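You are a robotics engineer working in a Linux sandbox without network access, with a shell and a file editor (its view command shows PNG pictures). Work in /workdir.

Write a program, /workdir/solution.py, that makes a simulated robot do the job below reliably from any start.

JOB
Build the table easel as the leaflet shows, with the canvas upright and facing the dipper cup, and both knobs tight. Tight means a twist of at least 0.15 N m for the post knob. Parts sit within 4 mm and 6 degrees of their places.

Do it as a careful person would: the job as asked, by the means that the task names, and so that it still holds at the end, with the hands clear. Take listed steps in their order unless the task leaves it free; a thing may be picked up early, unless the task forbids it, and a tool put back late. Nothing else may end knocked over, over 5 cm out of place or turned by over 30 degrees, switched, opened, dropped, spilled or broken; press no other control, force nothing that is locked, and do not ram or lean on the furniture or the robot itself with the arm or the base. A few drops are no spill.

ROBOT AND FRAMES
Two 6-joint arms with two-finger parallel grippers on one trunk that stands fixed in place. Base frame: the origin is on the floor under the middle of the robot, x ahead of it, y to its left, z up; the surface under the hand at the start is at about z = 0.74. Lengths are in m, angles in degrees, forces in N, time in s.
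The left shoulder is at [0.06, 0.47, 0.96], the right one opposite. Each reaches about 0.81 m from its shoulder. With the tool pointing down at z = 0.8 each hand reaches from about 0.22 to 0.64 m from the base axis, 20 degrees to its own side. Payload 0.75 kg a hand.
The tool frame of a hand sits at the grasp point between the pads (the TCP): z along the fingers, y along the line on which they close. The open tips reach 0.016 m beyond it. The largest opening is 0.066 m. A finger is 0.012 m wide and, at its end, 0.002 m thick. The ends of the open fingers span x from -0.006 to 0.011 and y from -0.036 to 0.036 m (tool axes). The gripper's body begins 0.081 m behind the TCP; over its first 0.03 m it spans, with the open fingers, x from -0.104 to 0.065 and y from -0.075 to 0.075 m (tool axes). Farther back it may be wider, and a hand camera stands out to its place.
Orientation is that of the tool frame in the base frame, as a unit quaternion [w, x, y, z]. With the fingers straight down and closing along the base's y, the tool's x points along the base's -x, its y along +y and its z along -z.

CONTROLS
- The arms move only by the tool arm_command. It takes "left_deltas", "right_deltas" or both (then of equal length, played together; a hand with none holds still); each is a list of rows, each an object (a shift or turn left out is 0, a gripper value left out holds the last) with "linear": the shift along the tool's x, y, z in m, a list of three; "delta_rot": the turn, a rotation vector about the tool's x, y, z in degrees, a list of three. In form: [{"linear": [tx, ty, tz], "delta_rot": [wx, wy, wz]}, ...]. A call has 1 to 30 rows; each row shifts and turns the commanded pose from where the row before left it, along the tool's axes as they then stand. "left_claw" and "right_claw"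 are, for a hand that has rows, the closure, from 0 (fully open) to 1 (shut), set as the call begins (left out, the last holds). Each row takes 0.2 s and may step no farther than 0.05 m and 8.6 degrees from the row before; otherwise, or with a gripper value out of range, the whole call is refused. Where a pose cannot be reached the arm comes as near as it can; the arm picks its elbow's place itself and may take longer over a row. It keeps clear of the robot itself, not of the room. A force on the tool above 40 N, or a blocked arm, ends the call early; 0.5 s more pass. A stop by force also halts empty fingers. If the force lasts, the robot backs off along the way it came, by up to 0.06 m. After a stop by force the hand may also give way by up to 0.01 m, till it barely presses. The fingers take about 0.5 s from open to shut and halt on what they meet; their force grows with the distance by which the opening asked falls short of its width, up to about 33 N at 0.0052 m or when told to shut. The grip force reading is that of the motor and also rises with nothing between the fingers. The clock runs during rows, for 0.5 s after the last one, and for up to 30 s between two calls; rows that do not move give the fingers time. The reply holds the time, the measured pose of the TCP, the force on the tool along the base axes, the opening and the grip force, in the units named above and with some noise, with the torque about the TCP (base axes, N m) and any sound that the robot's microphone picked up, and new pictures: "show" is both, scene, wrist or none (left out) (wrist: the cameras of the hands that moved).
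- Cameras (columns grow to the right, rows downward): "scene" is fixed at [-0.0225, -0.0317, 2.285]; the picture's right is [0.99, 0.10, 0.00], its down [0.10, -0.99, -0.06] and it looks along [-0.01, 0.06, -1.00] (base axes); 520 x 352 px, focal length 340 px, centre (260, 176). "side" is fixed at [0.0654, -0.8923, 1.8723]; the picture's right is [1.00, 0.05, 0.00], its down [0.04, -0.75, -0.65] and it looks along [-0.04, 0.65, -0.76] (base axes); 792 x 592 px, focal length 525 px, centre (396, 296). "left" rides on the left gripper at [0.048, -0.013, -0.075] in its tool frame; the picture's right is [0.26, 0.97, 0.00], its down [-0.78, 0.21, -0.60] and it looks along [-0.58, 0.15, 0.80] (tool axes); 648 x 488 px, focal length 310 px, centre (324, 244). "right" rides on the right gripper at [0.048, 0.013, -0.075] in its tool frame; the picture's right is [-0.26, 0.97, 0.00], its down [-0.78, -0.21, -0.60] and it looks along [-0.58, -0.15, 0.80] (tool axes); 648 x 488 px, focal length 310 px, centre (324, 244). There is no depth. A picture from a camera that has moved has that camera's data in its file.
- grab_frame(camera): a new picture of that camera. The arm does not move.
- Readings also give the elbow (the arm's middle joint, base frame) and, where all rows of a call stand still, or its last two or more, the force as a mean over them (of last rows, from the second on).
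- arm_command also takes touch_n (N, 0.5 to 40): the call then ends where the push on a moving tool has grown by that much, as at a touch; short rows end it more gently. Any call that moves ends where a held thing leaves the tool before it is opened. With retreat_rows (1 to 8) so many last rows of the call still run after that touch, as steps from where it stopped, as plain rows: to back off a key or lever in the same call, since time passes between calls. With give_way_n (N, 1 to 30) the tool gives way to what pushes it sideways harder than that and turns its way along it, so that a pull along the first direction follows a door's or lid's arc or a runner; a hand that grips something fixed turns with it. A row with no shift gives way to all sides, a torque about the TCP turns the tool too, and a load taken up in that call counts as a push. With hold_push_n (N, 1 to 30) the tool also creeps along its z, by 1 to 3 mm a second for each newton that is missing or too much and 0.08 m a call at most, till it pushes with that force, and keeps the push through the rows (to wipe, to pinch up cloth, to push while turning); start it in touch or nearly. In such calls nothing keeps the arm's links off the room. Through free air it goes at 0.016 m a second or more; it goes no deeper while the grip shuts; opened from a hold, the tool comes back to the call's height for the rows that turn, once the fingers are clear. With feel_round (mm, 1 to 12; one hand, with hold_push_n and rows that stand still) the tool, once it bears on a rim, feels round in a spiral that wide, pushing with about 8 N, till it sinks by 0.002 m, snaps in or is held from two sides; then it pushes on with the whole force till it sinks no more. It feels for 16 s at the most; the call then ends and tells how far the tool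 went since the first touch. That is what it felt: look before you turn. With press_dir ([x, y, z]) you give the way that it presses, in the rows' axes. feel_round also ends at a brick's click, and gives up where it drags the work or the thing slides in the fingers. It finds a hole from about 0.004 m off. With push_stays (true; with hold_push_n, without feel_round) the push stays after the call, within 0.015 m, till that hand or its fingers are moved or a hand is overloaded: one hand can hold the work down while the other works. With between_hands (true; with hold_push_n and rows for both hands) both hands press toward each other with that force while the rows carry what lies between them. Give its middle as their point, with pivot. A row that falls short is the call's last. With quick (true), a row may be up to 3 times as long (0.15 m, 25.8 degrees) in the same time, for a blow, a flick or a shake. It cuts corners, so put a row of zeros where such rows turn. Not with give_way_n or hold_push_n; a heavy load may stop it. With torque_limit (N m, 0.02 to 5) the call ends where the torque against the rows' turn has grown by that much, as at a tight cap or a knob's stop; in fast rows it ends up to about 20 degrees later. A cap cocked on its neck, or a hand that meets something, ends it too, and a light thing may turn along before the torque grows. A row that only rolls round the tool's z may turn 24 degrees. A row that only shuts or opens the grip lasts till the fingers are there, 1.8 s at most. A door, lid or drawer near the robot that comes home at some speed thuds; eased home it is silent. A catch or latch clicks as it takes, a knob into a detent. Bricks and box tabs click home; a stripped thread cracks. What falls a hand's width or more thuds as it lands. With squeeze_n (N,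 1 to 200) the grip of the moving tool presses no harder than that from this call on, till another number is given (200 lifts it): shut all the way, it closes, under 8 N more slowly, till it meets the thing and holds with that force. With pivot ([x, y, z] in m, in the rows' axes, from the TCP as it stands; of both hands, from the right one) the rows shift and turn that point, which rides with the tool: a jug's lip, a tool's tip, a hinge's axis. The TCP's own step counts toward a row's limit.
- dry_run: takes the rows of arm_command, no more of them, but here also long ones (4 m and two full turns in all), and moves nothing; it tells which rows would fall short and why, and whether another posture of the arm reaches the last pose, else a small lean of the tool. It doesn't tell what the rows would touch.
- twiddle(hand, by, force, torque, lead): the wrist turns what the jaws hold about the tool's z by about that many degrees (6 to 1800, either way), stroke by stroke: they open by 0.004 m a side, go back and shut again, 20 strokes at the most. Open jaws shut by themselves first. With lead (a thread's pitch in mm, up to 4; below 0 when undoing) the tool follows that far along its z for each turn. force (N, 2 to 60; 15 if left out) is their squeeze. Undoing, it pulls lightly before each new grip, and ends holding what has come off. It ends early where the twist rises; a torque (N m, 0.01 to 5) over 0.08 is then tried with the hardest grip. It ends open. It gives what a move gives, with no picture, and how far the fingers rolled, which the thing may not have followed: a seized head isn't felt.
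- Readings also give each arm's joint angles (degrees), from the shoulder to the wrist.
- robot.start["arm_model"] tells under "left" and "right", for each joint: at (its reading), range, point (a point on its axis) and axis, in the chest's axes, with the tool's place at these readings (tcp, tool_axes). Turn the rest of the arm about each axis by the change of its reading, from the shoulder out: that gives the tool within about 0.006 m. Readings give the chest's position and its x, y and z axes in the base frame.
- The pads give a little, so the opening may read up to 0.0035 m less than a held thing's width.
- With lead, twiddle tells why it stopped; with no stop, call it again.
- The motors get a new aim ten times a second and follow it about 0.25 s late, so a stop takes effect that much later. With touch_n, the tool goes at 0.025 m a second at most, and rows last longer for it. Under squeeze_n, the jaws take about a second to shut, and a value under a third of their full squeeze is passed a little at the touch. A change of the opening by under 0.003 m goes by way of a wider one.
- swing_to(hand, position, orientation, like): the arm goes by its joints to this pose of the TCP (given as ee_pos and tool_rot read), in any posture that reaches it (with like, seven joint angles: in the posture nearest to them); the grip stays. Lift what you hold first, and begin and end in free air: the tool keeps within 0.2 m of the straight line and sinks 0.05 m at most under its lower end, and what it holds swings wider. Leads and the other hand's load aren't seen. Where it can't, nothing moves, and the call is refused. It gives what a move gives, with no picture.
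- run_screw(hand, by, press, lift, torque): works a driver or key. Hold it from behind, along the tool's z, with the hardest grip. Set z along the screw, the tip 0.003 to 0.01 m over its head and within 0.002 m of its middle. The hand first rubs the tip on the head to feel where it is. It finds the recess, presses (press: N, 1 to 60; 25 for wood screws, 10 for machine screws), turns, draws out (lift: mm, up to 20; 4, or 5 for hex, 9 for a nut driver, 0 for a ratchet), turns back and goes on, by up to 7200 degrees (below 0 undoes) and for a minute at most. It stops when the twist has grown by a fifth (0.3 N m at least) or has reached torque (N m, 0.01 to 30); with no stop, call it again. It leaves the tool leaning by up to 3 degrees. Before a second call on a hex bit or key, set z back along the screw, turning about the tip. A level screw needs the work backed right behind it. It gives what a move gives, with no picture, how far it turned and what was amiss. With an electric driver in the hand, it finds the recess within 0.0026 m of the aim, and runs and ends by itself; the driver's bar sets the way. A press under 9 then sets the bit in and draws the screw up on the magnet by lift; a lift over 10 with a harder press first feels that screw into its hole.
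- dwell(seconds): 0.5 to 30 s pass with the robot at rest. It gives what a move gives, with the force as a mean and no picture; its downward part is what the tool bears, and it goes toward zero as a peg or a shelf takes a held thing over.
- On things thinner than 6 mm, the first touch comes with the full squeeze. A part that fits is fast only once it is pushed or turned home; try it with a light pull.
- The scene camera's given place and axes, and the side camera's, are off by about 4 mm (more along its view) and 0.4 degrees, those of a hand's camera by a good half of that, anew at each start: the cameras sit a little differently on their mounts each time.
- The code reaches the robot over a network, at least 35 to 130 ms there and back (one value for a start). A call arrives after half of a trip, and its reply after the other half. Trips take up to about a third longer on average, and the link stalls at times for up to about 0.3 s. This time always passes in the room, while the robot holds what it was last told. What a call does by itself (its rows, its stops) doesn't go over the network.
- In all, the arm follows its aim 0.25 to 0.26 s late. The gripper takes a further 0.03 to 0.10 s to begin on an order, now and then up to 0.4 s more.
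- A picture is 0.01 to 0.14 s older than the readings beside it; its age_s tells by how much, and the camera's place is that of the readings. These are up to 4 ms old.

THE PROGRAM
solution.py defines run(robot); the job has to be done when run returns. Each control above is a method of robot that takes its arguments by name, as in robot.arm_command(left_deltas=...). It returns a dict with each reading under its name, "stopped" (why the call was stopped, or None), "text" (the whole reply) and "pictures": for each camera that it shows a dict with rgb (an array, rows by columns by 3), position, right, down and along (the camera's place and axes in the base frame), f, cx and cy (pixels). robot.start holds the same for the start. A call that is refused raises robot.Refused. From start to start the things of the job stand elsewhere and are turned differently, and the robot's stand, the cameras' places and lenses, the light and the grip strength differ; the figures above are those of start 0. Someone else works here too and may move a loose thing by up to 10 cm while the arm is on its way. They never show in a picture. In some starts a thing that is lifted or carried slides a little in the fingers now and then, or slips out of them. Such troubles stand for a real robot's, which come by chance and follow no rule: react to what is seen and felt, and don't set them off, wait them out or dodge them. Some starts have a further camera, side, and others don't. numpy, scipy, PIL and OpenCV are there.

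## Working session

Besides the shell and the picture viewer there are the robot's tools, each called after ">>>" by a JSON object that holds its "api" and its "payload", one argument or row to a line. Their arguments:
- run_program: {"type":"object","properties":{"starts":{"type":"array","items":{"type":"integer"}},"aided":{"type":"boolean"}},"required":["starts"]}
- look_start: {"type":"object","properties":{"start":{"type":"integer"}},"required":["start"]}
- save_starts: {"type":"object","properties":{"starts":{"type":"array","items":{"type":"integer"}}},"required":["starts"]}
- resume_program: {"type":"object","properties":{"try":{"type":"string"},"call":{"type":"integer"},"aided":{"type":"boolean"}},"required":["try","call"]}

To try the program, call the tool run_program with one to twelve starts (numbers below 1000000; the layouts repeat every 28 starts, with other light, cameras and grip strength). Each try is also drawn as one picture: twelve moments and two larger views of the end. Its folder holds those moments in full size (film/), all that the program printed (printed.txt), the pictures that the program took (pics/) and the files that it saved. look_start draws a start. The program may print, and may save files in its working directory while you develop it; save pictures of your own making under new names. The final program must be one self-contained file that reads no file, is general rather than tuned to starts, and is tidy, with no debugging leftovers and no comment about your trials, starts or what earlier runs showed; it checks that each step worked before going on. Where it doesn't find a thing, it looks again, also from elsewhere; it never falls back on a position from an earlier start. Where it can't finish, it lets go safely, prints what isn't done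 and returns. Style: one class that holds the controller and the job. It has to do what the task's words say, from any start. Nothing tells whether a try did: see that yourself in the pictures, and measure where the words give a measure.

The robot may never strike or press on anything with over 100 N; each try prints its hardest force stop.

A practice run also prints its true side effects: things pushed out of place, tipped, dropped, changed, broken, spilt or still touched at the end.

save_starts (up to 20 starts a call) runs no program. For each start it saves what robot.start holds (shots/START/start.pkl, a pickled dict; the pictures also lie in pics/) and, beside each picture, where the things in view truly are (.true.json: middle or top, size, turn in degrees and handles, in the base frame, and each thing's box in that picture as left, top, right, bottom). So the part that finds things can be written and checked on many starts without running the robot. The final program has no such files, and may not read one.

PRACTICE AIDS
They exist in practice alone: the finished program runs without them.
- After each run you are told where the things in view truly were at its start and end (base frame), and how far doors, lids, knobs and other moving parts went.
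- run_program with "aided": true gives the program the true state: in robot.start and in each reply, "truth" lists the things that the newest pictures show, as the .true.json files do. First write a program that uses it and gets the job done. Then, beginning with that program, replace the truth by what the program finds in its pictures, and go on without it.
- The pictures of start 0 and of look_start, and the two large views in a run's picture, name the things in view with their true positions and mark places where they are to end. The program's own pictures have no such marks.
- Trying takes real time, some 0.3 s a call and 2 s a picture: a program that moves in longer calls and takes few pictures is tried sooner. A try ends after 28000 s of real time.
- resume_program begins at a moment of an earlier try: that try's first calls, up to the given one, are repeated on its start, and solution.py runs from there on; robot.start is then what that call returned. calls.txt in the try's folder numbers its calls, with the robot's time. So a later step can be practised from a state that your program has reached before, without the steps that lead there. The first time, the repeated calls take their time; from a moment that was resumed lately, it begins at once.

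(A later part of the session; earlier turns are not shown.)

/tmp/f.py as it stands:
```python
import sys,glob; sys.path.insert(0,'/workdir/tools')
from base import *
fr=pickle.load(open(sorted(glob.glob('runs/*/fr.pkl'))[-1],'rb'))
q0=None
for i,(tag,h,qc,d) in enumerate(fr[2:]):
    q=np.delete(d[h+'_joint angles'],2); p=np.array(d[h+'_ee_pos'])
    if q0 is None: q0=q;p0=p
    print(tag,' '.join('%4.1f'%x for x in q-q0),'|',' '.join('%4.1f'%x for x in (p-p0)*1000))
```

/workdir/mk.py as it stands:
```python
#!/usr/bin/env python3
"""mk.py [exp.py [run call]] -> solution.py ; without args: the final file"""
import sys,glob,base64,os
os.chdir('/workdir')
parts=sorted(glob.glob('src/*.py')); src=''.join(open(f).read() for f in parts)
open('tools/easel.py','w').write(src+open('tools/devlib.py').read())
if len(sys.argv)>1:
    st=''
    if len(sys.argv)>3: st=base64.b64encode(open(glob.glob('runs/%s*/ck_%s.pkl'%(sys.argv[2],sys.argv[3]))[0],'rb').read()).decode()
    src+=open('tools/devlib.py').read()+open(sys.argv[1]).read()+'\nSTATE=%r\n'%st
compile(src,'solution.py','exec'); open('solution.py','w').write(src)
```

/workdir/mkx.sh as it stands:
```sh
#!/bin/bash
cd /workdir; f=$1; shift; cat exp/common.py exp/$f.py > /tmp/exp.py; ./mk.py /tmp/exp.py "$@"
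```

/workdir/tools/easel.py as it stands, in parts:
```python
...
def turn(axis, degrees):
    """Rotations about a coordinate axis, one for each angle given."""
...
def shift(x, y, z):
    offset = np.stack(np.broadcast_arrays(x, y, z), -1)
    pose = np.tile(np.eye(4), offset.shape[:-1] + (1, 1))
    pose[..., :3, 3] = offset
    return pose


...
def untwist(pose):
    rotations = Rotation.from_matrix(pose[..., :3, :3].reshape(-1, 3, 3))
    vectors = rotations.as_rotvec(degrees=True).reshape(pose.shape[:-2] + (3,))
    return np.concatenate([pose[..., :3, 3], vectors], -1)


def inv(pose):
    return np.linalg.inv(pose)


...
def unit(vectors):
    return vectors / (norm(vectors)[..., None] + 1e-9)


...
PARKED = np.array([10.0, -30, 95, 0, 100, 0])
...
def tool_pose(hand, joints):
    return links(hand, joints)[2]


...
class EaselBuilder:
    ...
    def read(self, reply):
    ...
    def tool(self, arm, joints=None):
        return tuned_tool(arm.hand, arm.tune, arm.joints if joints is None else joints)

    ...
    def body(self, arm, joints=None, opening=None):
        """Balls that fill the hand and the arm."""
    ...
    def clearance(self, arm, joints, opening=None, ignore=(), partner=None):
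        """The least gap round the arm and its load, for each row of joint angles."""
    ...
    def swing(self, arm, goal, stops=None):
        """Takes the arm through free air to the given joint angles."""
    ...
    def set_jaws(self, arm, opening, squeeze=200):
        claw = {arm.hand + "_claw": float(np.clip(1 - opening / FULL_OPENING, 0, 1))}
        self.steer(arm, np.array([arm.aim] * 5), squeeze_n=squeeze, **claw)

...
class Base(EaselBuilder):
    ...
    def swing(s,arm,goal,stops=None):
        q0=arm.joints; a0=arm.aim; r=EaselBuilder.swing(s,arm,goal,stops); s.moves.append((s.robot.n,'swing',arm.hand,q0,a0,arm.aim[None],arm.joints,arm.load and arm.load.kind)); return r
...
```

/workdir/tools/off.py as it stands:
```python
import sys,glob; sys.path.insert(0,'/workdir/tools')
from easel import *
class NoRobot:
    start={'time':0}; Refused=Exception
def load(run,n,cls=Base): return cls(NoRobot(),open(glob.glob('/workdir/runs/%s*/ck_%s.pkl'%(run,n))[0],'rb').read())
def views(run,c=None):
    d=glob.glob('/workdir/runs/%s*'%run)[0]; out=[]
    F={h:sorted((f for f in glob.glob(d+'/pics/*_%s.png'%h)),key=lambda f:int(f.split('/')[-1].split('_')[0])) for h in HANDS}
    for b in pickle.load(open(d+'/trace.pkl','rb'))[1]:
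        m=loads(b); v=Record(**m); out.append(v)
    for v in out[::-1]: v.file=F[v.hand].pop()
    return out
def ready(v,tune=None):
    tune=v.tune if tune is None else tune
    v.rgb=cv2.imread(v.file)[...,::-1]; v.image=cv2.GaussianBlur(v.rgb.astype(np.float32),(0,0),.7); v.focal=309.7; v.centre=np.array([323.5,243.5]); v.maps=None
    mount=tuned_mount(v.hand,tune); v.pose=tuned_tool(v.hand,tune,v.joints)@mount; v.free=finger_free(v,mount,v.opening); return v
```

```bash
cd /workdir; cat > exp/e5.py <<'E'
import re
class Dev(Com):
    def main(s):
        a=s.arms['right']; s.swing(s.arms['left'],PARKED); q=np.array([60.,0,100,0,80,60]); s.swing(a,q,[q]); T0=tool_pose('right',a.aim)
        for yaw in(0,180):
         for y in(-420,-300,-200,-100,0):
          o=[]
          for z in(770,850,950,1050):
            A=shift(260,y,z)@turn(Z,yaw*.9)@turn(Y,180); B=shift(-300,0,0)@A; st=untwist(inv(np.array([T0,A]))@np.array([A,B]))
            t=s.robot.dry_run(right_deltas=[{'linear':(x[:3]/1000).tolist(),'delta_rot':x[3:].tolist()} for x in st])['text']
            m=re.search(r'row 2: (.*?); short by ([\d.]+) m and ([\d.]+)',t)
            o.append('%d:%s'%(z,('x=%.0f %s/%s'%(float(m[2])*1000-40,m[1][-14:],m[3]) if m else t[:20])+('*' if 'row 1:' in t else '')))
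          print(yaw,y,o)
E
./mkx.sh e5 015 108
```

```text
(no output)
```

>>> {"api": "resume_program", "payload": {
  "try": "015_start2",
  "call": 108
}}

```text
start 2: the program ran to its end; ended at 171 s after 1 calls; force stops 0; side effects: ea post1 is still touched; picture: runs/018_start2/film.png
truly, at the start (base frame, m): easel foot middle [0.369, 0.048, 0.759], turned -103.0 degrees; easel post middle [0.58, 0.251, 0.851], turned -107.0 degrees; square collar middle [0.46, 0.269, 0.753], turned -157.0 degrees; easel post middle [0.559, 0.184, 0.851], turned -107.0 degrees; square collar middle [0.376, 0.229, 0.753], turned -143.0 degrees; grooved ledge middle [0.377, 0.399, 0.748], turned 48.0 degrees; landscape canvas middle [0.519, -0.185, 0.791], turned -92.0 degrees; clamp bar middle [0.473, -0.321, 0.748], turned 163.0 degrees; head rail middle [0.286, -0.153, 0.746], turned -171.0 degrees; dipper cup middle [0.224, 0.194, 0.754], turned 30.0 degrees; post knob middle [0.526, -0.069, 0.748], turned 117.0 degrees; post knob middle [0.515, -0.015, 0.748], turned -76.0 degrees; post holder middle [0.57, 0.217, 0.753], turned -107.0 degrees; canvas rest middle [0.519, -0.185, 0.748], turned -92.0 degrees
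truly, at the end (base frame, m): easel foot middle [0.341, 0.002, 0.759], turned -89.0 degrees; easel post middle [0.58, 0.251, 0.851], turned -108.0 degrees; square collar middle [0.46, 0.269, 0.753], turned -157.0 degrees; easel post middle [0.359, -0.084, 0.91], turned 179.0 degrees; square collar middle [0.376, 0.229, 0.753], turned -143.0 degrees; grooved ledge middle [0.377, 0.399, 0.748], turned 48.0 degrees; landscape canvas middle [0.519, -0.185, 0.791], turned -92.0 degrees; clamp bar middle [0.473, -0.321, 0.748], turned 163.0 degrees; head rail middle [0.286, -0.153, 0.746], turned -171.0 degrees; dipper cup middle [0.224, 0.194, 0.754], turned 30.0 degrees; post knob middle [0.526, -0.069, 0.748], turned 117.0 degrees; post knob middle [0.515, -0.015, 0.748], turned -76.0 degrees; canvas rest middle [0.519, -0.185, 0.748], turned -92.0 degrees; leaflet middle [0.704, -0.105, 0.873], turned -87.0 degrees; post holder middle [0.569, 0.218, 0.753], turned -108.0 degrees
Traceback (most recent call last):
  File "solution.py", line 873, in run
    try: c.main()
         ~~~~~~^^
  File "solution.py", line 927, in main
    a=s.arms['right']; s.swing(s.arms['left'],PARKED); q=np.array([60.,0,100,0,80,60]); s.swing(a,q,[q]); T0=tool_pose('right',a.aim)
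                       ~~~~~~~^^^^^^^^^^^^^^^^^^^^^^^
  File "solution.py", line 858, in swing
    q0=arm.joints; a0=arm.aim; r=EaselBuilder.swing(s,arm,goal,stops); s.moves.append((s.robot.n,'swing',arm.hand,q0,a0,arm.aim[None],arm.joints,arm.load and arm.load.kind)); return r
                                 ~~~~~~~~~~~~~~~~~~^^^^^^^^^^^^^^^^^^
  File "solution.py", line 629, in swing
    self.read(self.robot.swing_to(
              ~~~~~~~~~~~~~~~~~~~^
  File "solution.py", line 822, in call
    d=getattr(s.r,name)(**k); s.n+=1; s.last=d
Refused: it found no way there; nothing moved
[108 171s] CK end
real 1 s cpu 1
```

```bash
cd /workdir; ./py - <<'E'
from off import *
s=load('018',108); a=s.arms['left']; print(a.joints,a.aim,s.tool(a)[:3,3],s.tool(a,a.aim)[:3,3]); 
for q in np.linspace(a.joints,a.aim,6): print(q,s.tool(a,q)[:3,3],s.clearance(a,q))
s=load('016',108); a=s.arms['right']; b=s.body(a,a.aim); print(b[np.argsort(b[:,0]-b[:,3])[:6]])
for q in ([76.97,15.38,128.,-75.29,37.46,122.16],[76.97,5.,138.14,-75.29,37.46,122.16],[76.97,-20,155,-85,42,116],[76.97,0,138,-85,42,116]):
    b=s.body(a,np.array(q))[:-5]; print(b[np.argsort(b[:,0]-b[:,3])[:1]],b[-9])
E
python3 - <<'E'
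s=open('/workdir/exp/e5.py').read()
s=s.replace("s.swing(s.arms['left'],PARKED); q=np.array([60.,0,100,0,80,60]); s.swing(a,q,[q]);","q=np.array([76.,-15,128,-88,42,116]); s.swing(a,q,[q]); q=np.array([60.,-15,110,0,80,60]); s.swing(a,q,[q]); l=s.arms['left']; q=l.joints-[0,30,0,0,0,0]; s.swing(l,q,[q,q-[40,0,0,0,0,0]]);")
open('/workdir/exp/e5.py','w').write(s)
E
./mkx.sh e5 015 108
```

```text
[ 50.53  43.34  87.67 -75.08 -34.75  53.9 ] [ 23.37  -6.89  92.67 -24.94  55.13  17.8 ] [363.92 -79.51 858.17] [ 503.39  354.09 1151.67]
[ 50.53  43.34  87.67 -75.08 -34.75  53.9 ] [363.92 -79.51 858.17] 24.26379047559685
[ 45.1   33.29  88.67 -65.05 -16.77  46.68] [475.1  -26.51 941.31] 40.0
[ 39.66  23.25  89.67 -55.03   1.2   39.46] [ 548.87   64.83 1018.04] 40.0
[ 34.23  13.2   90.67 -45.    19.18  32.24] [ 575.88  172.57 1079.48] 40.0
[ 28.8    3.16  91.67 -34.97  37.16  25.02] [ 557.71  274.38 1123.  ] 40.0
[ 23.37  -6.89  92.67 -24.94  55.13  17.8 ] [ 503.39  354.09 1151.67] 40.0
[[  66.68 -444.82 1062.98   45.  ]
 [  69.91 -431.6  1111.09   45.  ]
 [  73.14 -418.39 1159.21   45.  ]
 [  76.36 -405.17 1207.32   45.  ]
 [  79.59 -391.96 1255.43   45.  ]
 [  93.2  -335.85 1239.11   40.  ]]
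[[  93.21 -335.84 1239.1    40.  ]] [ 132.2  -163.23 1001.91   42.  ]
[[  81.11 -385.75 1259.76   40.  ]] [ 120.32 -212.18 1023.31   42.  ]
[[  49.95 -514.09 1269.5    40.  ]] [  96.21 -309.77 1060.15   42.  ]
[[  75.   -410.89 1266.31   40.  ]] [ 118.61 -217.49 1046.29   42.  ]
```

>>> {"api": "resume_program", "payload": {
  "try": "015_start2",
  "call": 108
}}

```text
start 2: the program ran to its end; ended at 182 s after 48 calls; force stops 0; side effects: ea post1 is still touched; picture: runs/019_start2/film.png
truly, at the start (base frame, m): easel foot middle [0.369, 0.048, 0.759], turned -103.0 degrees; easel post middle [0.58, 0.251, 0.851], turned -107.0 degrees; square collar middle [0.46, 0.269, 0.753], turned -157.0 degrees; easel post middle [0.559, 0.184, 0.851], turned -107.0 degrees; square collar middle [0.376, 0.229, 0.753], turned -143.0 degrees; grooved ledge middle [0.377, 0.399, 0.748], turned 48.0 degrees; landscape canvas middle [0.519, -0.185, 0.791], turned -92.0 degrees; clamp bar middle [0.473, -0.321, 0.748], turned 163.0 degrees; head rail middle [0.286, -0.153, 0.746], turned -171.0 degrees; dipper cup middle [0.224, 0.194, 0.754], turned 30.0 degrees; post knob middle [0.526, -0.069, 0.748], turned 117.0 degrees; post knob middle [0.515, -0.015, 0.748], turned -76.0 degrees; post holder middle [0.57, 0.217, 0.753], turned -107.0 degrees; canvas rest middle [0.519, -0.185, 0.748], turned -92.0 degrees
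truly, at the end (base frame, m): easel foot middle [0.341, 0.002, 0.759], turned -89.0 degrees; easel post middle [0.58, 0.251, 0.851], turned -108.0 degrees; square collar middle [0.46, 0.269, 0.753], turned -157.0 degrees; easel post middle [0.59, 0.255, 1.221], turned -136.0 degrees; square collar middle [0.376, 0.229, 0.753], turned -143.0 degrees; grooved ledge middle [0.377, 0.399, 0.748], turned 48.0 degrees; landscape canvas middle [0.519, -0.185, 0.791], turned -92.0 degrees; clamp bar middle [0.473, -0.321, 0.748], turned 163.0 degrees; head rail middle [0.286, -0.153, 0.746], turned -171.0 degrees; dipper cup middle [0.224, 0.194, 0.754], turned 30.0 degrees; post knob middle [0.526, -0.069, 0.748], turned 117.0 degrees; post knob middle [0.515, -0.015, 0.748], turned -76.0 degrees; post holder middle [0.569, 0.218, 0.753], turned -108.0 degrees; canvas rest middle [0.519, -0.185, 0.748], turned -92.0 degrees
0 -420 ["770:x=225 e robot's body/0.0", "850:x=187 e robot's body/0.0", "950:x=134 e robot's body/0.0", '1050:every row is in reac']
0 -300 ["770:x=206 e robot's body/0.0", "850:x=188 e robot's body/0.0", '950:every row is in reac', '1050:every row is in reac']
0 -200 ["770:x=206 e robot's body/0.0", "850:x=188 e robot's body/0.0", '950:every row is in reac', '1050:every row is in reac']
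0 -100 ["770:x=206 e robot's body/0.0", "850:x=188 e robot's body/0.0", '950:every row is in reac', '1050:every row is in reac']
0 0 ["770:x=206 e robot's body/0.0", "850:x=187 e robot's body/0.0", '950:every row is in reac', '1050:every row is in reac']
180 -420 ['770:right hand would fal*', "850:x=197 e robot's body/0.0", "950:x=135 e robot's body/0.0", '1050:every row is in reac']
180 -300 ["770:x=222 e robot's body/0.0", "850:x=191 e robot's body/0.0", '950:every row is in reac', '1050:every row is in reac']
180 -200 ["770:x=222 e robot's body/0.0", "850:x=191 e robot's body/0.0", '950:every row is in reac', '1050:every row is in reac']
180 -100 ["770:x=222 e robot's body/0.0", "850:x=191 e robot's body/0.0", '950:every row is in reac', '1050:every row is in reac']
180 0 ["770:x=222 e robot's body/0.0", "850:x=191 e robot's body/0.0", '950:every row is in reac', '1050:every row is in reac']
[156 181s] CK end
real 27 s cpu 1
```

```bash
cd /workdir; cat > exp/e5.py <<'E'
import re
class Dev(Com):
    def main(s):
        a=s.arms['right']; l=s.arms['left']
        def raw(arm,q):
            q=np.array(q,float); T=tool_pose(arm.hand,q); x,y,z,w=Rotation.from_matrix(T[:3,:3]).as_quat().tolist(); t=s.robot.t
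            try: s.read(s.robot.swing_to(hand=arm.hand,position=(T[:3,3]/1000).tolist(),orientation=[w,x,y,z],like=np.insert(q,2,0).tolist())); arm.aim=q; print('ok',q,arm.joints-q,'%.1f'%(s.robot.t-t)); return 1
            except s.robot.Refused as e: print('REFUSED',q)
        raw(a,[76.,-15,128,-88,42,116]); raw(a,[40.,-15,110,0,80,60]); q0=l.aim.copy()
        for q in([23.37,-6.89,92.67,-24.94,55.13,17.8],[28.8,3.16,91.67,-34.97,37.16,25.02],[34.23,13.2,90.67,-45.,19.18,32.24],[50,20,88,-75,15,54],[50,20,88,-75,-75,54],[23.37,-6.89,92.67,-24.94,-20,17.8]):
            if raw(l,q): raw(l,q0)
        raw(l,l.joints-[0,30,0,0,0,0]); raw(l,l.joints-[40,0,0,0,0,0])
        s.set_jaws(a,40); T0=tool_pose('right',a.aim)
        def probe(A,d):
            B=shift(*d)@A; st=untwist(inv(np.array([T0,A]))@np.array([A,B]))
            t=s.robot.dry_run(right_deltas=[{'linear':(x[:3]/1000).tolist(),'delta_rot':x[3:].tolist()} for x in st])['text']
            m=re.search(r'row 2: (.*?); short by ([\d.]+) m and ([\d.]+)',t)
            return (str((B[:3,3]-unit(np.array(d))*float(m[2])*1000).round().astype(int).tolist())+m[1][-4:] if m else t[:12])+('*' if 'row 1:' in t else '')
        print('top',[probe(shift(x,-200,900)@turn(Y,180),(0,0,-100)) for x in(100,160,170,180)])
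        for yaw in(90,-90):
          for tilt in(0,20,40): print(yaw,tilt,[probe(shift(300,-200,z)@turn(Z,yaw)@turn(Y,180-tilt*np.sign(yaw)),(-150,0,0)) for z in(755,762,770,785,800,825)])
        for lean in(10,20): print('lean',lean,[probe(shift(300,-200,z)@turn(Y,lean)@turn(Z,90)@turn(Y,180),(-150,0,0)) for z in(755,762)])
        print('base',[probe(shift(300,y,860)@turn(Y,180),(-250,0,0)) for y in(-470,-420,-380,-350)])
E
./mkx.sh e5 015 108
```

```text
(no output)
```

>>> {"api": "resume_program", "payload": {
  "try": "015_start2",
  "call": 108
}}

```text
start 2: the program ran to its end; ended at 188 s after 61 calls; force stops 0; side effects: ea post1 is still touched; picture: runs/020_start2/film.png
truly, at the start (base frame, m): easel foot middle [0.369, 0.048, 0.759], turned -103.0 degrees; easel post middle [0.58, 0.251, 0.851], turned -107.0 degrees; square collar middle [0.46, 0.269, 0.753], turned -157.0 degrees; easel post middle [0.559, 0.184, 0.851], turned -107.0 degrees; square collar middle [0.376, 0.229, 0.753], turned -143.0 degrees; grooved ledge middle [0.377, 0.399, 0.748], turned 48.0 degrees; landscape canvas middle [0.519, -0.185, 0.791], turned -92.0 degrees; clamp bar middle [0.473, -0.321, 0.748], turned 163.0 degrees; head rail middle [0.286, -0.153, 0.746], turned -171.0 degrees; dipper cup middle [0.224, 0.194, 0.754], turned 30.0 degrees; post knob middle [0.526, -0.069, 0.748], turned 117.0 degrees; post knob middle [0.515, -0.015, 0.748], turned -76.0 degrees; post holder middle [0.57, 0.217, 0.753], turned -107.0 degrees; canvas rest middle [0.519, -0.185, 0.748], turned -92.0 degrees
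truly, at the end (base frame, m): easel foot middle [0.341, 0.002, 0.759], turned -89.0 degrees; easel post middle [0.58, 0.251, 0.851], turned -108.0 degrees; square collar middle [0.46, 0.269, 0.753], turned -157.0 degrees; easel post middle [0.595, 0.251, 1.192], turned -136.0 degrees; square collar middle [0.376, 0.229, 0.753], turned -143.0 degrees; grooved ledge middle [0.377, 0.399, 0.748], turned 48.0 degrees; landscape canvas middle [0.519, -0.185, 0.791], turned -92.0 degrees; clamp bar middle [0.473, -0.321, 0.748], turned 163.0 degrees; head rail middle [0.286, -0.153, 0.746], turned -171.0 degrees; dipper cup middle [0.224, 0.194, 0.754], turned 30.0 degrees; post knob middle [0.526, -0.069, 0.748], turned 117.0 degrees; post knob middle [0.515, -0.015, 0.748], turned -76.0 degrees; canvas rest middle [0.519, -0.185, 0.748], turned -92.0 degrees; manikin forearm middle [0.395, -0.56, 0.784], turned -90.0 degrees; post holder middle [0.569, 0.218, 0.753], turned -108.0 degrees; manikin shin middle [0.465, -0.56, 0.786], turned -90.0 degrees
ok [ 76. -15. 128. -88.  42. 116.] [-0.03  1.13 -0.21  0.69  0.15 -0.3 ] 1.5
ok [ 40. -15. 110.   0.  80.  60.] [ 0.22  0.77  1.13 -0.33 -0.45  0.21] 2.5
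REFUSED [ 23.37  -6.89  92.67 -24.94  55.13  17.8 ]
REFUSED [ 28.8    3.16  91.67 -34.97  37.16  25.02]
REFUSED [ 34.23  13.2   90.67 -45.    19.18  32.24]
REFUSED [ 50.  20.  88. -75.  15.  54.]
ok [ 50.  20.  88. -75. -75.  54.] [ 0.32  1.85  0.04 -0.51  0.46 -0.11] 1.7
ok [ 50.5   42.77  86.98 -75.38 -34.92  54.46] [-0.05  0.42  0.7  -1.03 -0.4   0.21] 1.5
ok [ 23.37  -6.89  92.67 -24.94 -20.    17.8 ] [-0.11  1.42  0.04 -0.86  0.05  0.49] 1.9
ok [ 50.5   42.77  86.98 -75.38 -34.92  54.46] [ 0.14  0.44  0.92  0.33  0.07 -0.28] 1.8
ok [ 50.63  13.2   87.89 -75.05 -34.85  54.18] [ 0.14  1.68  0.35  0.13  0.16 -0.6 ] 1.3
ok [ 10.77  14.89  88.25 -74.92 -34.68  53.59] [-0.24  0.48 -0.02 -0.63 -0.15  0.17] 1.5
top ['[100, -200, 854]body', '[160, -200, 854]body', '[170, -200, 854]body', '[180, -200, 854]body']
90 0 ['[253, -200, 755]body', '[252, -200, 762]body', '[225, -200, 770]body', '[224, -200, 785]body', '[222, -200, 800]body', '[211, -200, 825]body']
90 20 ['[253, -200, 755]body', '[253, -200, 762]body', '[252, -200, 770]body', '[225, -200, 785]body', '[224, -200, 800]body', '[214, -200, 825]body']
90 40 ['[254, -200, 755]body', '[254, -200, 762]body', '[254, -200, 770]body', '[253, -200, 785]body', '[227, -200, 800]body', '[219, -200, 825]body']
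-90 0 ['[254, -200, 755]body', '[252, -200, 762]body', '[225, -200, 770]body', '[224, -200, 785]body', '[221, -200, 800]body', '[211, -200, 825]body']
-90 20 ['[254, -200, 755]body', '[254, -200, 762]body', '[254, -200, 770]body', '[225, -200, 785]body', '[224, -200, 800]body', '[214, -200, 825]body']
-90 40 ['[254, -200, 755]body', '[254, -200, 762]body', '[254, -200, 770]body', '[254, -200, 785]body', '[225, -200, 800]body', '[219, -200, 825]body']
lean 10 ['[216, -200, 755]body', '[216, -200, 762]body']
lean 20 ['[209, -200, 755]body', '[209, -200, 762]body']
base ['[186, -470, 860]body', '[182, -420, 860]body', '[176, -380, 860]body', '[154, -350, 860]body']
[165 186s] CK end
real 39 s cpu 1
```

```bash
cd /workdir && ls -la . src tools exp && wc -l src/*.py
```

```text
.:
total 124
drwxr-xr-x 10 agent agent  4096 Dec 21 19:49 .
drwxr-xr-x 22 root  root   4096 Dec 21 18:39 ..
drwxr-xr-x  2 agent agent  4096 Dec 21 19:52 exp
-rwxr-xr-x  1 agent agent   613 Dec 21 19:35 mk.py
-rwxr-xr-x  1 agent agent   106 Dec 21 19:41 mkx.sh
drwxr-xr-x  2 agent agent  4096 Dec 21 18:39 pics
-rwxr-xr-x  1 agent agent    99 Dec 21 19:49 py
drwxr-xr-x 20 agent agent  4096 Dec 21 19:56 runs
drwxr-xr-x 30 agent agent  4096 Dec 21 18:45 shots
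-rw-r--r--  1 agent agent 68409 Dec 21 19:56 solution.py
drwxr-xr-x  2 agent agent  4096 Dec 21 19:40 src
drwxr-xr-x  3 agent agent  4096 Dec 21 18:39 start0
drwxr-xr-x  2 agent agent  4096 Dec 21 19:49 tools
drwxr-xr-x  2 agent agent  4096 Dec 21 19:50 view

exp:
total 32
drwxr-xr-x  2 agent agent 4096 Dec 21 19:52 .
drwxr-xr-x 10 agent agent 4096 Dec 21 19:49 ..
-rw-r--r--  1 agent agent 3804 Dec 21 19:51 common.py
-rw-r--r--  1 agent agent 1856 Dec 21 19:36 e1.py
-rw-r--r--  1 agent agent 1121 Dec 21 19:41 e2.py
-rw-r--r--  1 agent agent 1821 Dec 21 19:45 e3.py
-rw-r--r--  1 agent agent  705 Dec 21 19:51 e4.py
-rw-r--r--  1 agent agent 1958 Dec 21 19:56 e5.py

src:
total 60
drwxr-xr-x  2 agent agent  4096 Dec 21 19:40 .
drwxr-xr-x 10 agent agent  4096 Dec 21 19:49 ..
-rw-r--r--  1 agent agent  2419 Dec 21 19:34 a_geometry.py
-rw-r--r--  1 agent agent  4715 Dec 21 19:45 b_arm.py
-rw-r--r--  1 agent agent  6380 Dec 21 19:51 c_models.py
-rw-r--r--  1 agent agent  8122 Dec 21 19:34 d_vision.py
-rw-r--r--  1 agent agent 13933 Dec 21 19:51 e_control.py
-rw-r--r--  1 agent agent  2789 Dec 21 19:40 f_handle.py
-rw-r--r--  1 agent agent    47 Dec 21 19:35 z_main.py

tools:
total 1296
drwxr-xr-x  2 agent agent    4096 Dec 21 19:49 .
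drwxr-xr-x 10 agent agent    4096 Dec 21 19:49 ..
-rw-r--r--  1 agent agent    3863 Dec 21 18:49 base.py
-rw-r--r--  1 agent agent    3964 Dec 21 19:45 devlib.py
-rw-r--r--  1 agent agent    2181 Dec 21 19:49 dims.py
-rw-r--r--  1 agent agent   42369 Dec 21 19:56 easel.py
-rw-r--r--  1 agent agent    4281 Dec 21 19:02 geo.py
-rw-r--r--  1 agent agent    1304 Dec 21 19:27 k.py
-rw-r--r--  1 agent agent 1215488 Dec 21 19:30 k2.pkl
-rw-r--r--  1 agent agent     890 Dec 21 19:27 k2.py
-rw-r--r--  1 agent agent    2963 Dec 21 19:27 k3.py
-rw-r--r--  1 agent agent    1345 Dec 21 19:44 lagfit.py
-rw-r--r--  1 agent agent     778 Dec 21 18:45 lay.py
-rw-r--r--  1 agent agent    1629 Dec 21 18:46 lay2.py
-rw-r--r--  1 agent agent     974 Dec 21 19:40 off.py
-rw-r--r--  1 agent agent    6028 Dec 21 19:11 vis.py
   89 src/a_geometry.py
   95 src/b_arm.py
  157 src/c_models.py
  149 src/d_vision.py
  272 src/e_control.py
   47 src/f_handle.py
    3 src/z_main.py
  812 total
```

```bash
cd /workdir && cat src/a_geometry.py src/b_arm.py
```

```text
"""Builds the table easel with two arms, guided by the two hand cameras.

Lengths are in millimetres and angles in degrees; a pose is a 4 x 4 matrix.
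"""
import itertools
from types import SimpleNamespace as Record

import cv2
import numpy as np
from scipy.optimize import least_squares
from scipy.spatial.transform import Rotation

TABLE = 740.0
X, Y, Z = 0, 1, 2


# ---------------------------------------------------------------- poses

def turn(axis, degrees):
    """Rotations about a coordinate axis, one for each angle given."""
    angle = np.radians(np.asarray(degrees, float))
    i, j = (axis + 1) % 3, (axis + 2) % 3
    pose = np.zeros(angle.shape + (4, 4))
    pose[..., axis, axis] = pose[..., 3, 3] = 1
    pose[..., i, i] = pose[..., j, j] = np.cos(angle)
    pose[..., j, i] = np.sin(angle)
    pose[..., i, j] = -np.sin(angle)
    return pose


def shift(x, y, z):
    offset = np.stack(np.broadcast_arrays(x, y, z), -1)
    pose = np.tile(np.eye(4), offset.shape[:-1] + (1, 1))
    pose[..., :3, 3] = offset
    return pose


def twist(motion):
    """The pose for a shift followed by a rotation vector."""
    motion = np.array(motion, float)
    pose = shift(motion[..., 0], motion[..., 1], motion[..., 2])
    rotations = Rotation.from_rotvec(motion[..., 3:].reshape(-1, 3), degrees=True)
    pose[..., :3, :3] = rotations.as_matrix().reshape(pose.shape[:-2] + (3, 3))
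    return pose


def untwist(pose):
    rotations = Rotation.from_matrix(pose[..., :3, :3].reshape(-1, 3, 3))
    vectors = rotations.as_rotvec(degrees=True).reshape(pose.shape[:-2] + (3,))
    return np.concatenate([pose[..., :3, 3], vectors], -1)


def inv(pose):
    return np.linalg.inv(pose)


def apply(pose, points):
    return points @ np.swapaxes(pose[..., :3, :3], -1, -2) + pose[..., None, :3, 3]


def norm(vectors):
    return np.linalg.norm(vectors, axis=-1)


def unit(vectors):
    return vectors / (norm(vectors)[..., None] + 1e-9)


def wrap(degrees):
    return (degrees + 180) % 360 - 180


def heading(pose):
    return np.degrees(np.arctan2(pose[..., 1, 0], pose[..., 0, 0]))


def on_table(x, y, yaw):
    return shift(x, y, TABLE) @ turn(Z, yaw)


def grid(*axes):
    """All combinations of the given values, one in each row."""
    return np.array(list(itertools.product(*map(np.atleast_1d, axes))), float)


def span(limit, step):
    return np.arange(-(limit // step), limit // step + 1) * step


# ---------------------------------------------------------------- the arms

HANDS = ("left", "right")
SIDE = {"left": -1, "right": 1}
SHOULDER = {"left": (60, 470, 960), "right": (60, -470, 960)}
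CAMERA = {"left": twist([47.6, -12.6, -74.8, -31.16, -23.97, 72.48]),
          "right": twist([47.6, 12.6, -74.8, -25.67, -33.37, 100.87])}
LOWEST = np.array([-60, -95, 24, -168, -100, -168])
HIGHEST = np.array([150, 66, 160, 168, 121, 168])
PARKED = np.array([10.0, -30, 95, 0, 100, 0])
FULL_OPENING = 66.0
PAD = (3.0, 0.0, 6.0)

# One finger, y counted outward from its pad: two convex pieces as its camera sees it.
FINGER_OUTLINE = (
    np.array([(-2, 0, 16), (8, 0, 16), (8, 2, 16), (-14, 2, -60), (18, 24, -32), (-10, 60, -60)]),
    np.array([(4, 2, -30), (24, 27, -40), (28, 26, -49), (0, 3, -60), (0, 60, -60)]))
# Balls (x, y, z, radius) that fill a finger, and the rest of the right hand.
FINGER_BALLS = np.array([
    (0, 2, 14, 2), (6, 2, 14, 2), (0, 3, 7, 4), (7, 3, 7, 4), (-1, 5, -3, 6), (8, 5, -3, 6),
    (-1, 8, -15, 8), (10, 8, -15, 8), (-2, 13, -30, 12), (14, 13, -30, 12),
    (-8, 16, -48, 15), (17, 16, -44, 15)], float)
HAND_BALLS = np.vstack([
    grid((-8, 8), span(60, 15), -81, 17),
    grid((50, 60), 13, (-77, -88), 9), [(32, 13, -85, 7)],
    [(x, y, z, 11) for x, z in ((-99, -113), (-103, -120), (-85, -120), (-74, -129), (-55, -126))
     for y in (-11, 0, 11)],
    [(-14, 0, -112, 30), (-5, 0, -145, 32), (0, 0, -175, 36), (0, 0, -205, 42)]])


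def links(hand, joints):
    """Poses of the upper arm, the forearm and the tool."""
    side, q = SIDE[hand], np.moveaxis(np.asarray(joints, float), -1, 0)
    upper = shift(*SHOULDER[hand]) @ turn(Z, side * q[0]) @ turn(Y, q[1])
    fore = upper @ shift(60, 0, 300) @ turn(Y, q[2] - 90)
    wrist = fore @ shift(300, 0, 0) @ turn(X, side * q[3]) @ turn(Y, q[4]) @ turn(X, side * q[5])
    return upper, fore, wrist @ shift(200, 0, 0) @ turn(Y, 90)


def tool_pose(hand, joints):
    return links(hand, joints)[2]


def joint_angles(hand, tool, bend):
    """Joints for tool poses, with the wrist bent up (-1) or down (+1); NaN out of reach."""
    side, upper, fore = SIDE[hand], np.hypot(60, 300), 300.0
    wrist = tool[..., :3, 3] - 200 * tool[..., :3, 2] - SHOULDER[hand]
    cosine = (norm(wrist) ** 2 - upper ** 2 - fore ** 2) / (2 * upper * fore)
    elbow = np.arccos(np.where(abs(cosine) <= 1, cosine, np.nan))
    crank = np.arctan2(60, 300)
    swivel = np.degrees(np.arctan2(wrist[..., 1], wrist[..., 0]))
    q2 = np.degrees(np.arctan2(norm(wrist[..., :2]), wrist[..., 2]) - crank
                    - np.arctan2(fore * np.sin(elbow), upper + fore * np.cos(elbow)))
    q3 = np.degrees(elbow + crank)
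    m = turn(Y, 90 - q2 - q3) @ turn(Z, -swivel) @ tool @ turn(Y, -90)
    q4 = np.degrees(np.arctan2(bend * m[..., 1, 0], -bend * m[..., 2, 0]))
    q5 = np.degrees(np.arccos(np.clip(m[..., 0, 0], -1, 1))) * bend
    q6 = np.degrees(np.arctan2(bend * m[..., 0, 1], bend * m[..., 0, 2]))
    return np.stack([side * swivel, q2, q3, side * q4, q5, side * q6], -1)


def slack(joints):
    """Degrees left to the nearest joint limit or to a straight wrist; below 0 if unusable."""
    room = np.minimum(joints - LOWEST, HIGHEST - joints).min(-1)
    return np.nan_to_num(np.minimum(room, abs(joints[..., 4]) - 14), nan=-1.0)


def lag(hand, joints, way):
    """How far the soft joints come to rest from their aim after turning the given way."""
    upper, fore, tool = links(hand, joints)
    shoulder, elbow, wrist = upper[:3, 3], fore[:3, 3], tool[:3, 3] - 200 * tool[:3, 2]
    roll = SIDE[hand] * np.array([fore[:3, 0], tool[:3, 2]])
    pitch = (fore @ turn(X, SIDE[hand] * joints[3]))[:3, 1]
    axes = np.array([(0, 0, 1), upper[:3, 1], upper[:3, 1], roll[0], pitch, roll[1]])
    pivots = np.array([shoulder, shoulder, elbow, wrist, wrist, wrist])
    weights = ((2, 7.8, 0.3 * shoulder + 0.7 * elbow), (3, 7.4, 0.45 * elbow + 0.55 * wrist),
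               (6, 6.4, wrist + tool[:3, :3] @ (-12, 0, 75)))
    load = np.zeros(6)
    for bearers, newtons, centre in weights:
        load[:bearers] += (np.cross(centre - pivots, (0, 0, -newtons / 1000)) * axes).sum(1)[:bearers]
    sag = (0, .15, .15, 0, -.1, 0) + load * (0, .148, .087, 1.1, .9, 2)
    friction = (.14, .2, .05, .24, .24, .2) + abs(load) * (0, .094, .148, .2, 0, 0)
    return sag - way * friction


def hand_balls(hand, opening):
    finger = FINGER_BALLS + (0, opening / 2, 0, 0)
    return np.vstack([finger, finger * (1, -1, 1, 1), HAND_BALLS * (1, SIDE[hand], 1, 1)])


def moved_balls(pose, balls):
    centres = apply(pose, balls[:, :3])
    return np.concatenate([centres, np.broadcast_to(balls[:, 3:], centres.shape[:-1] + (1,))], -1)
```

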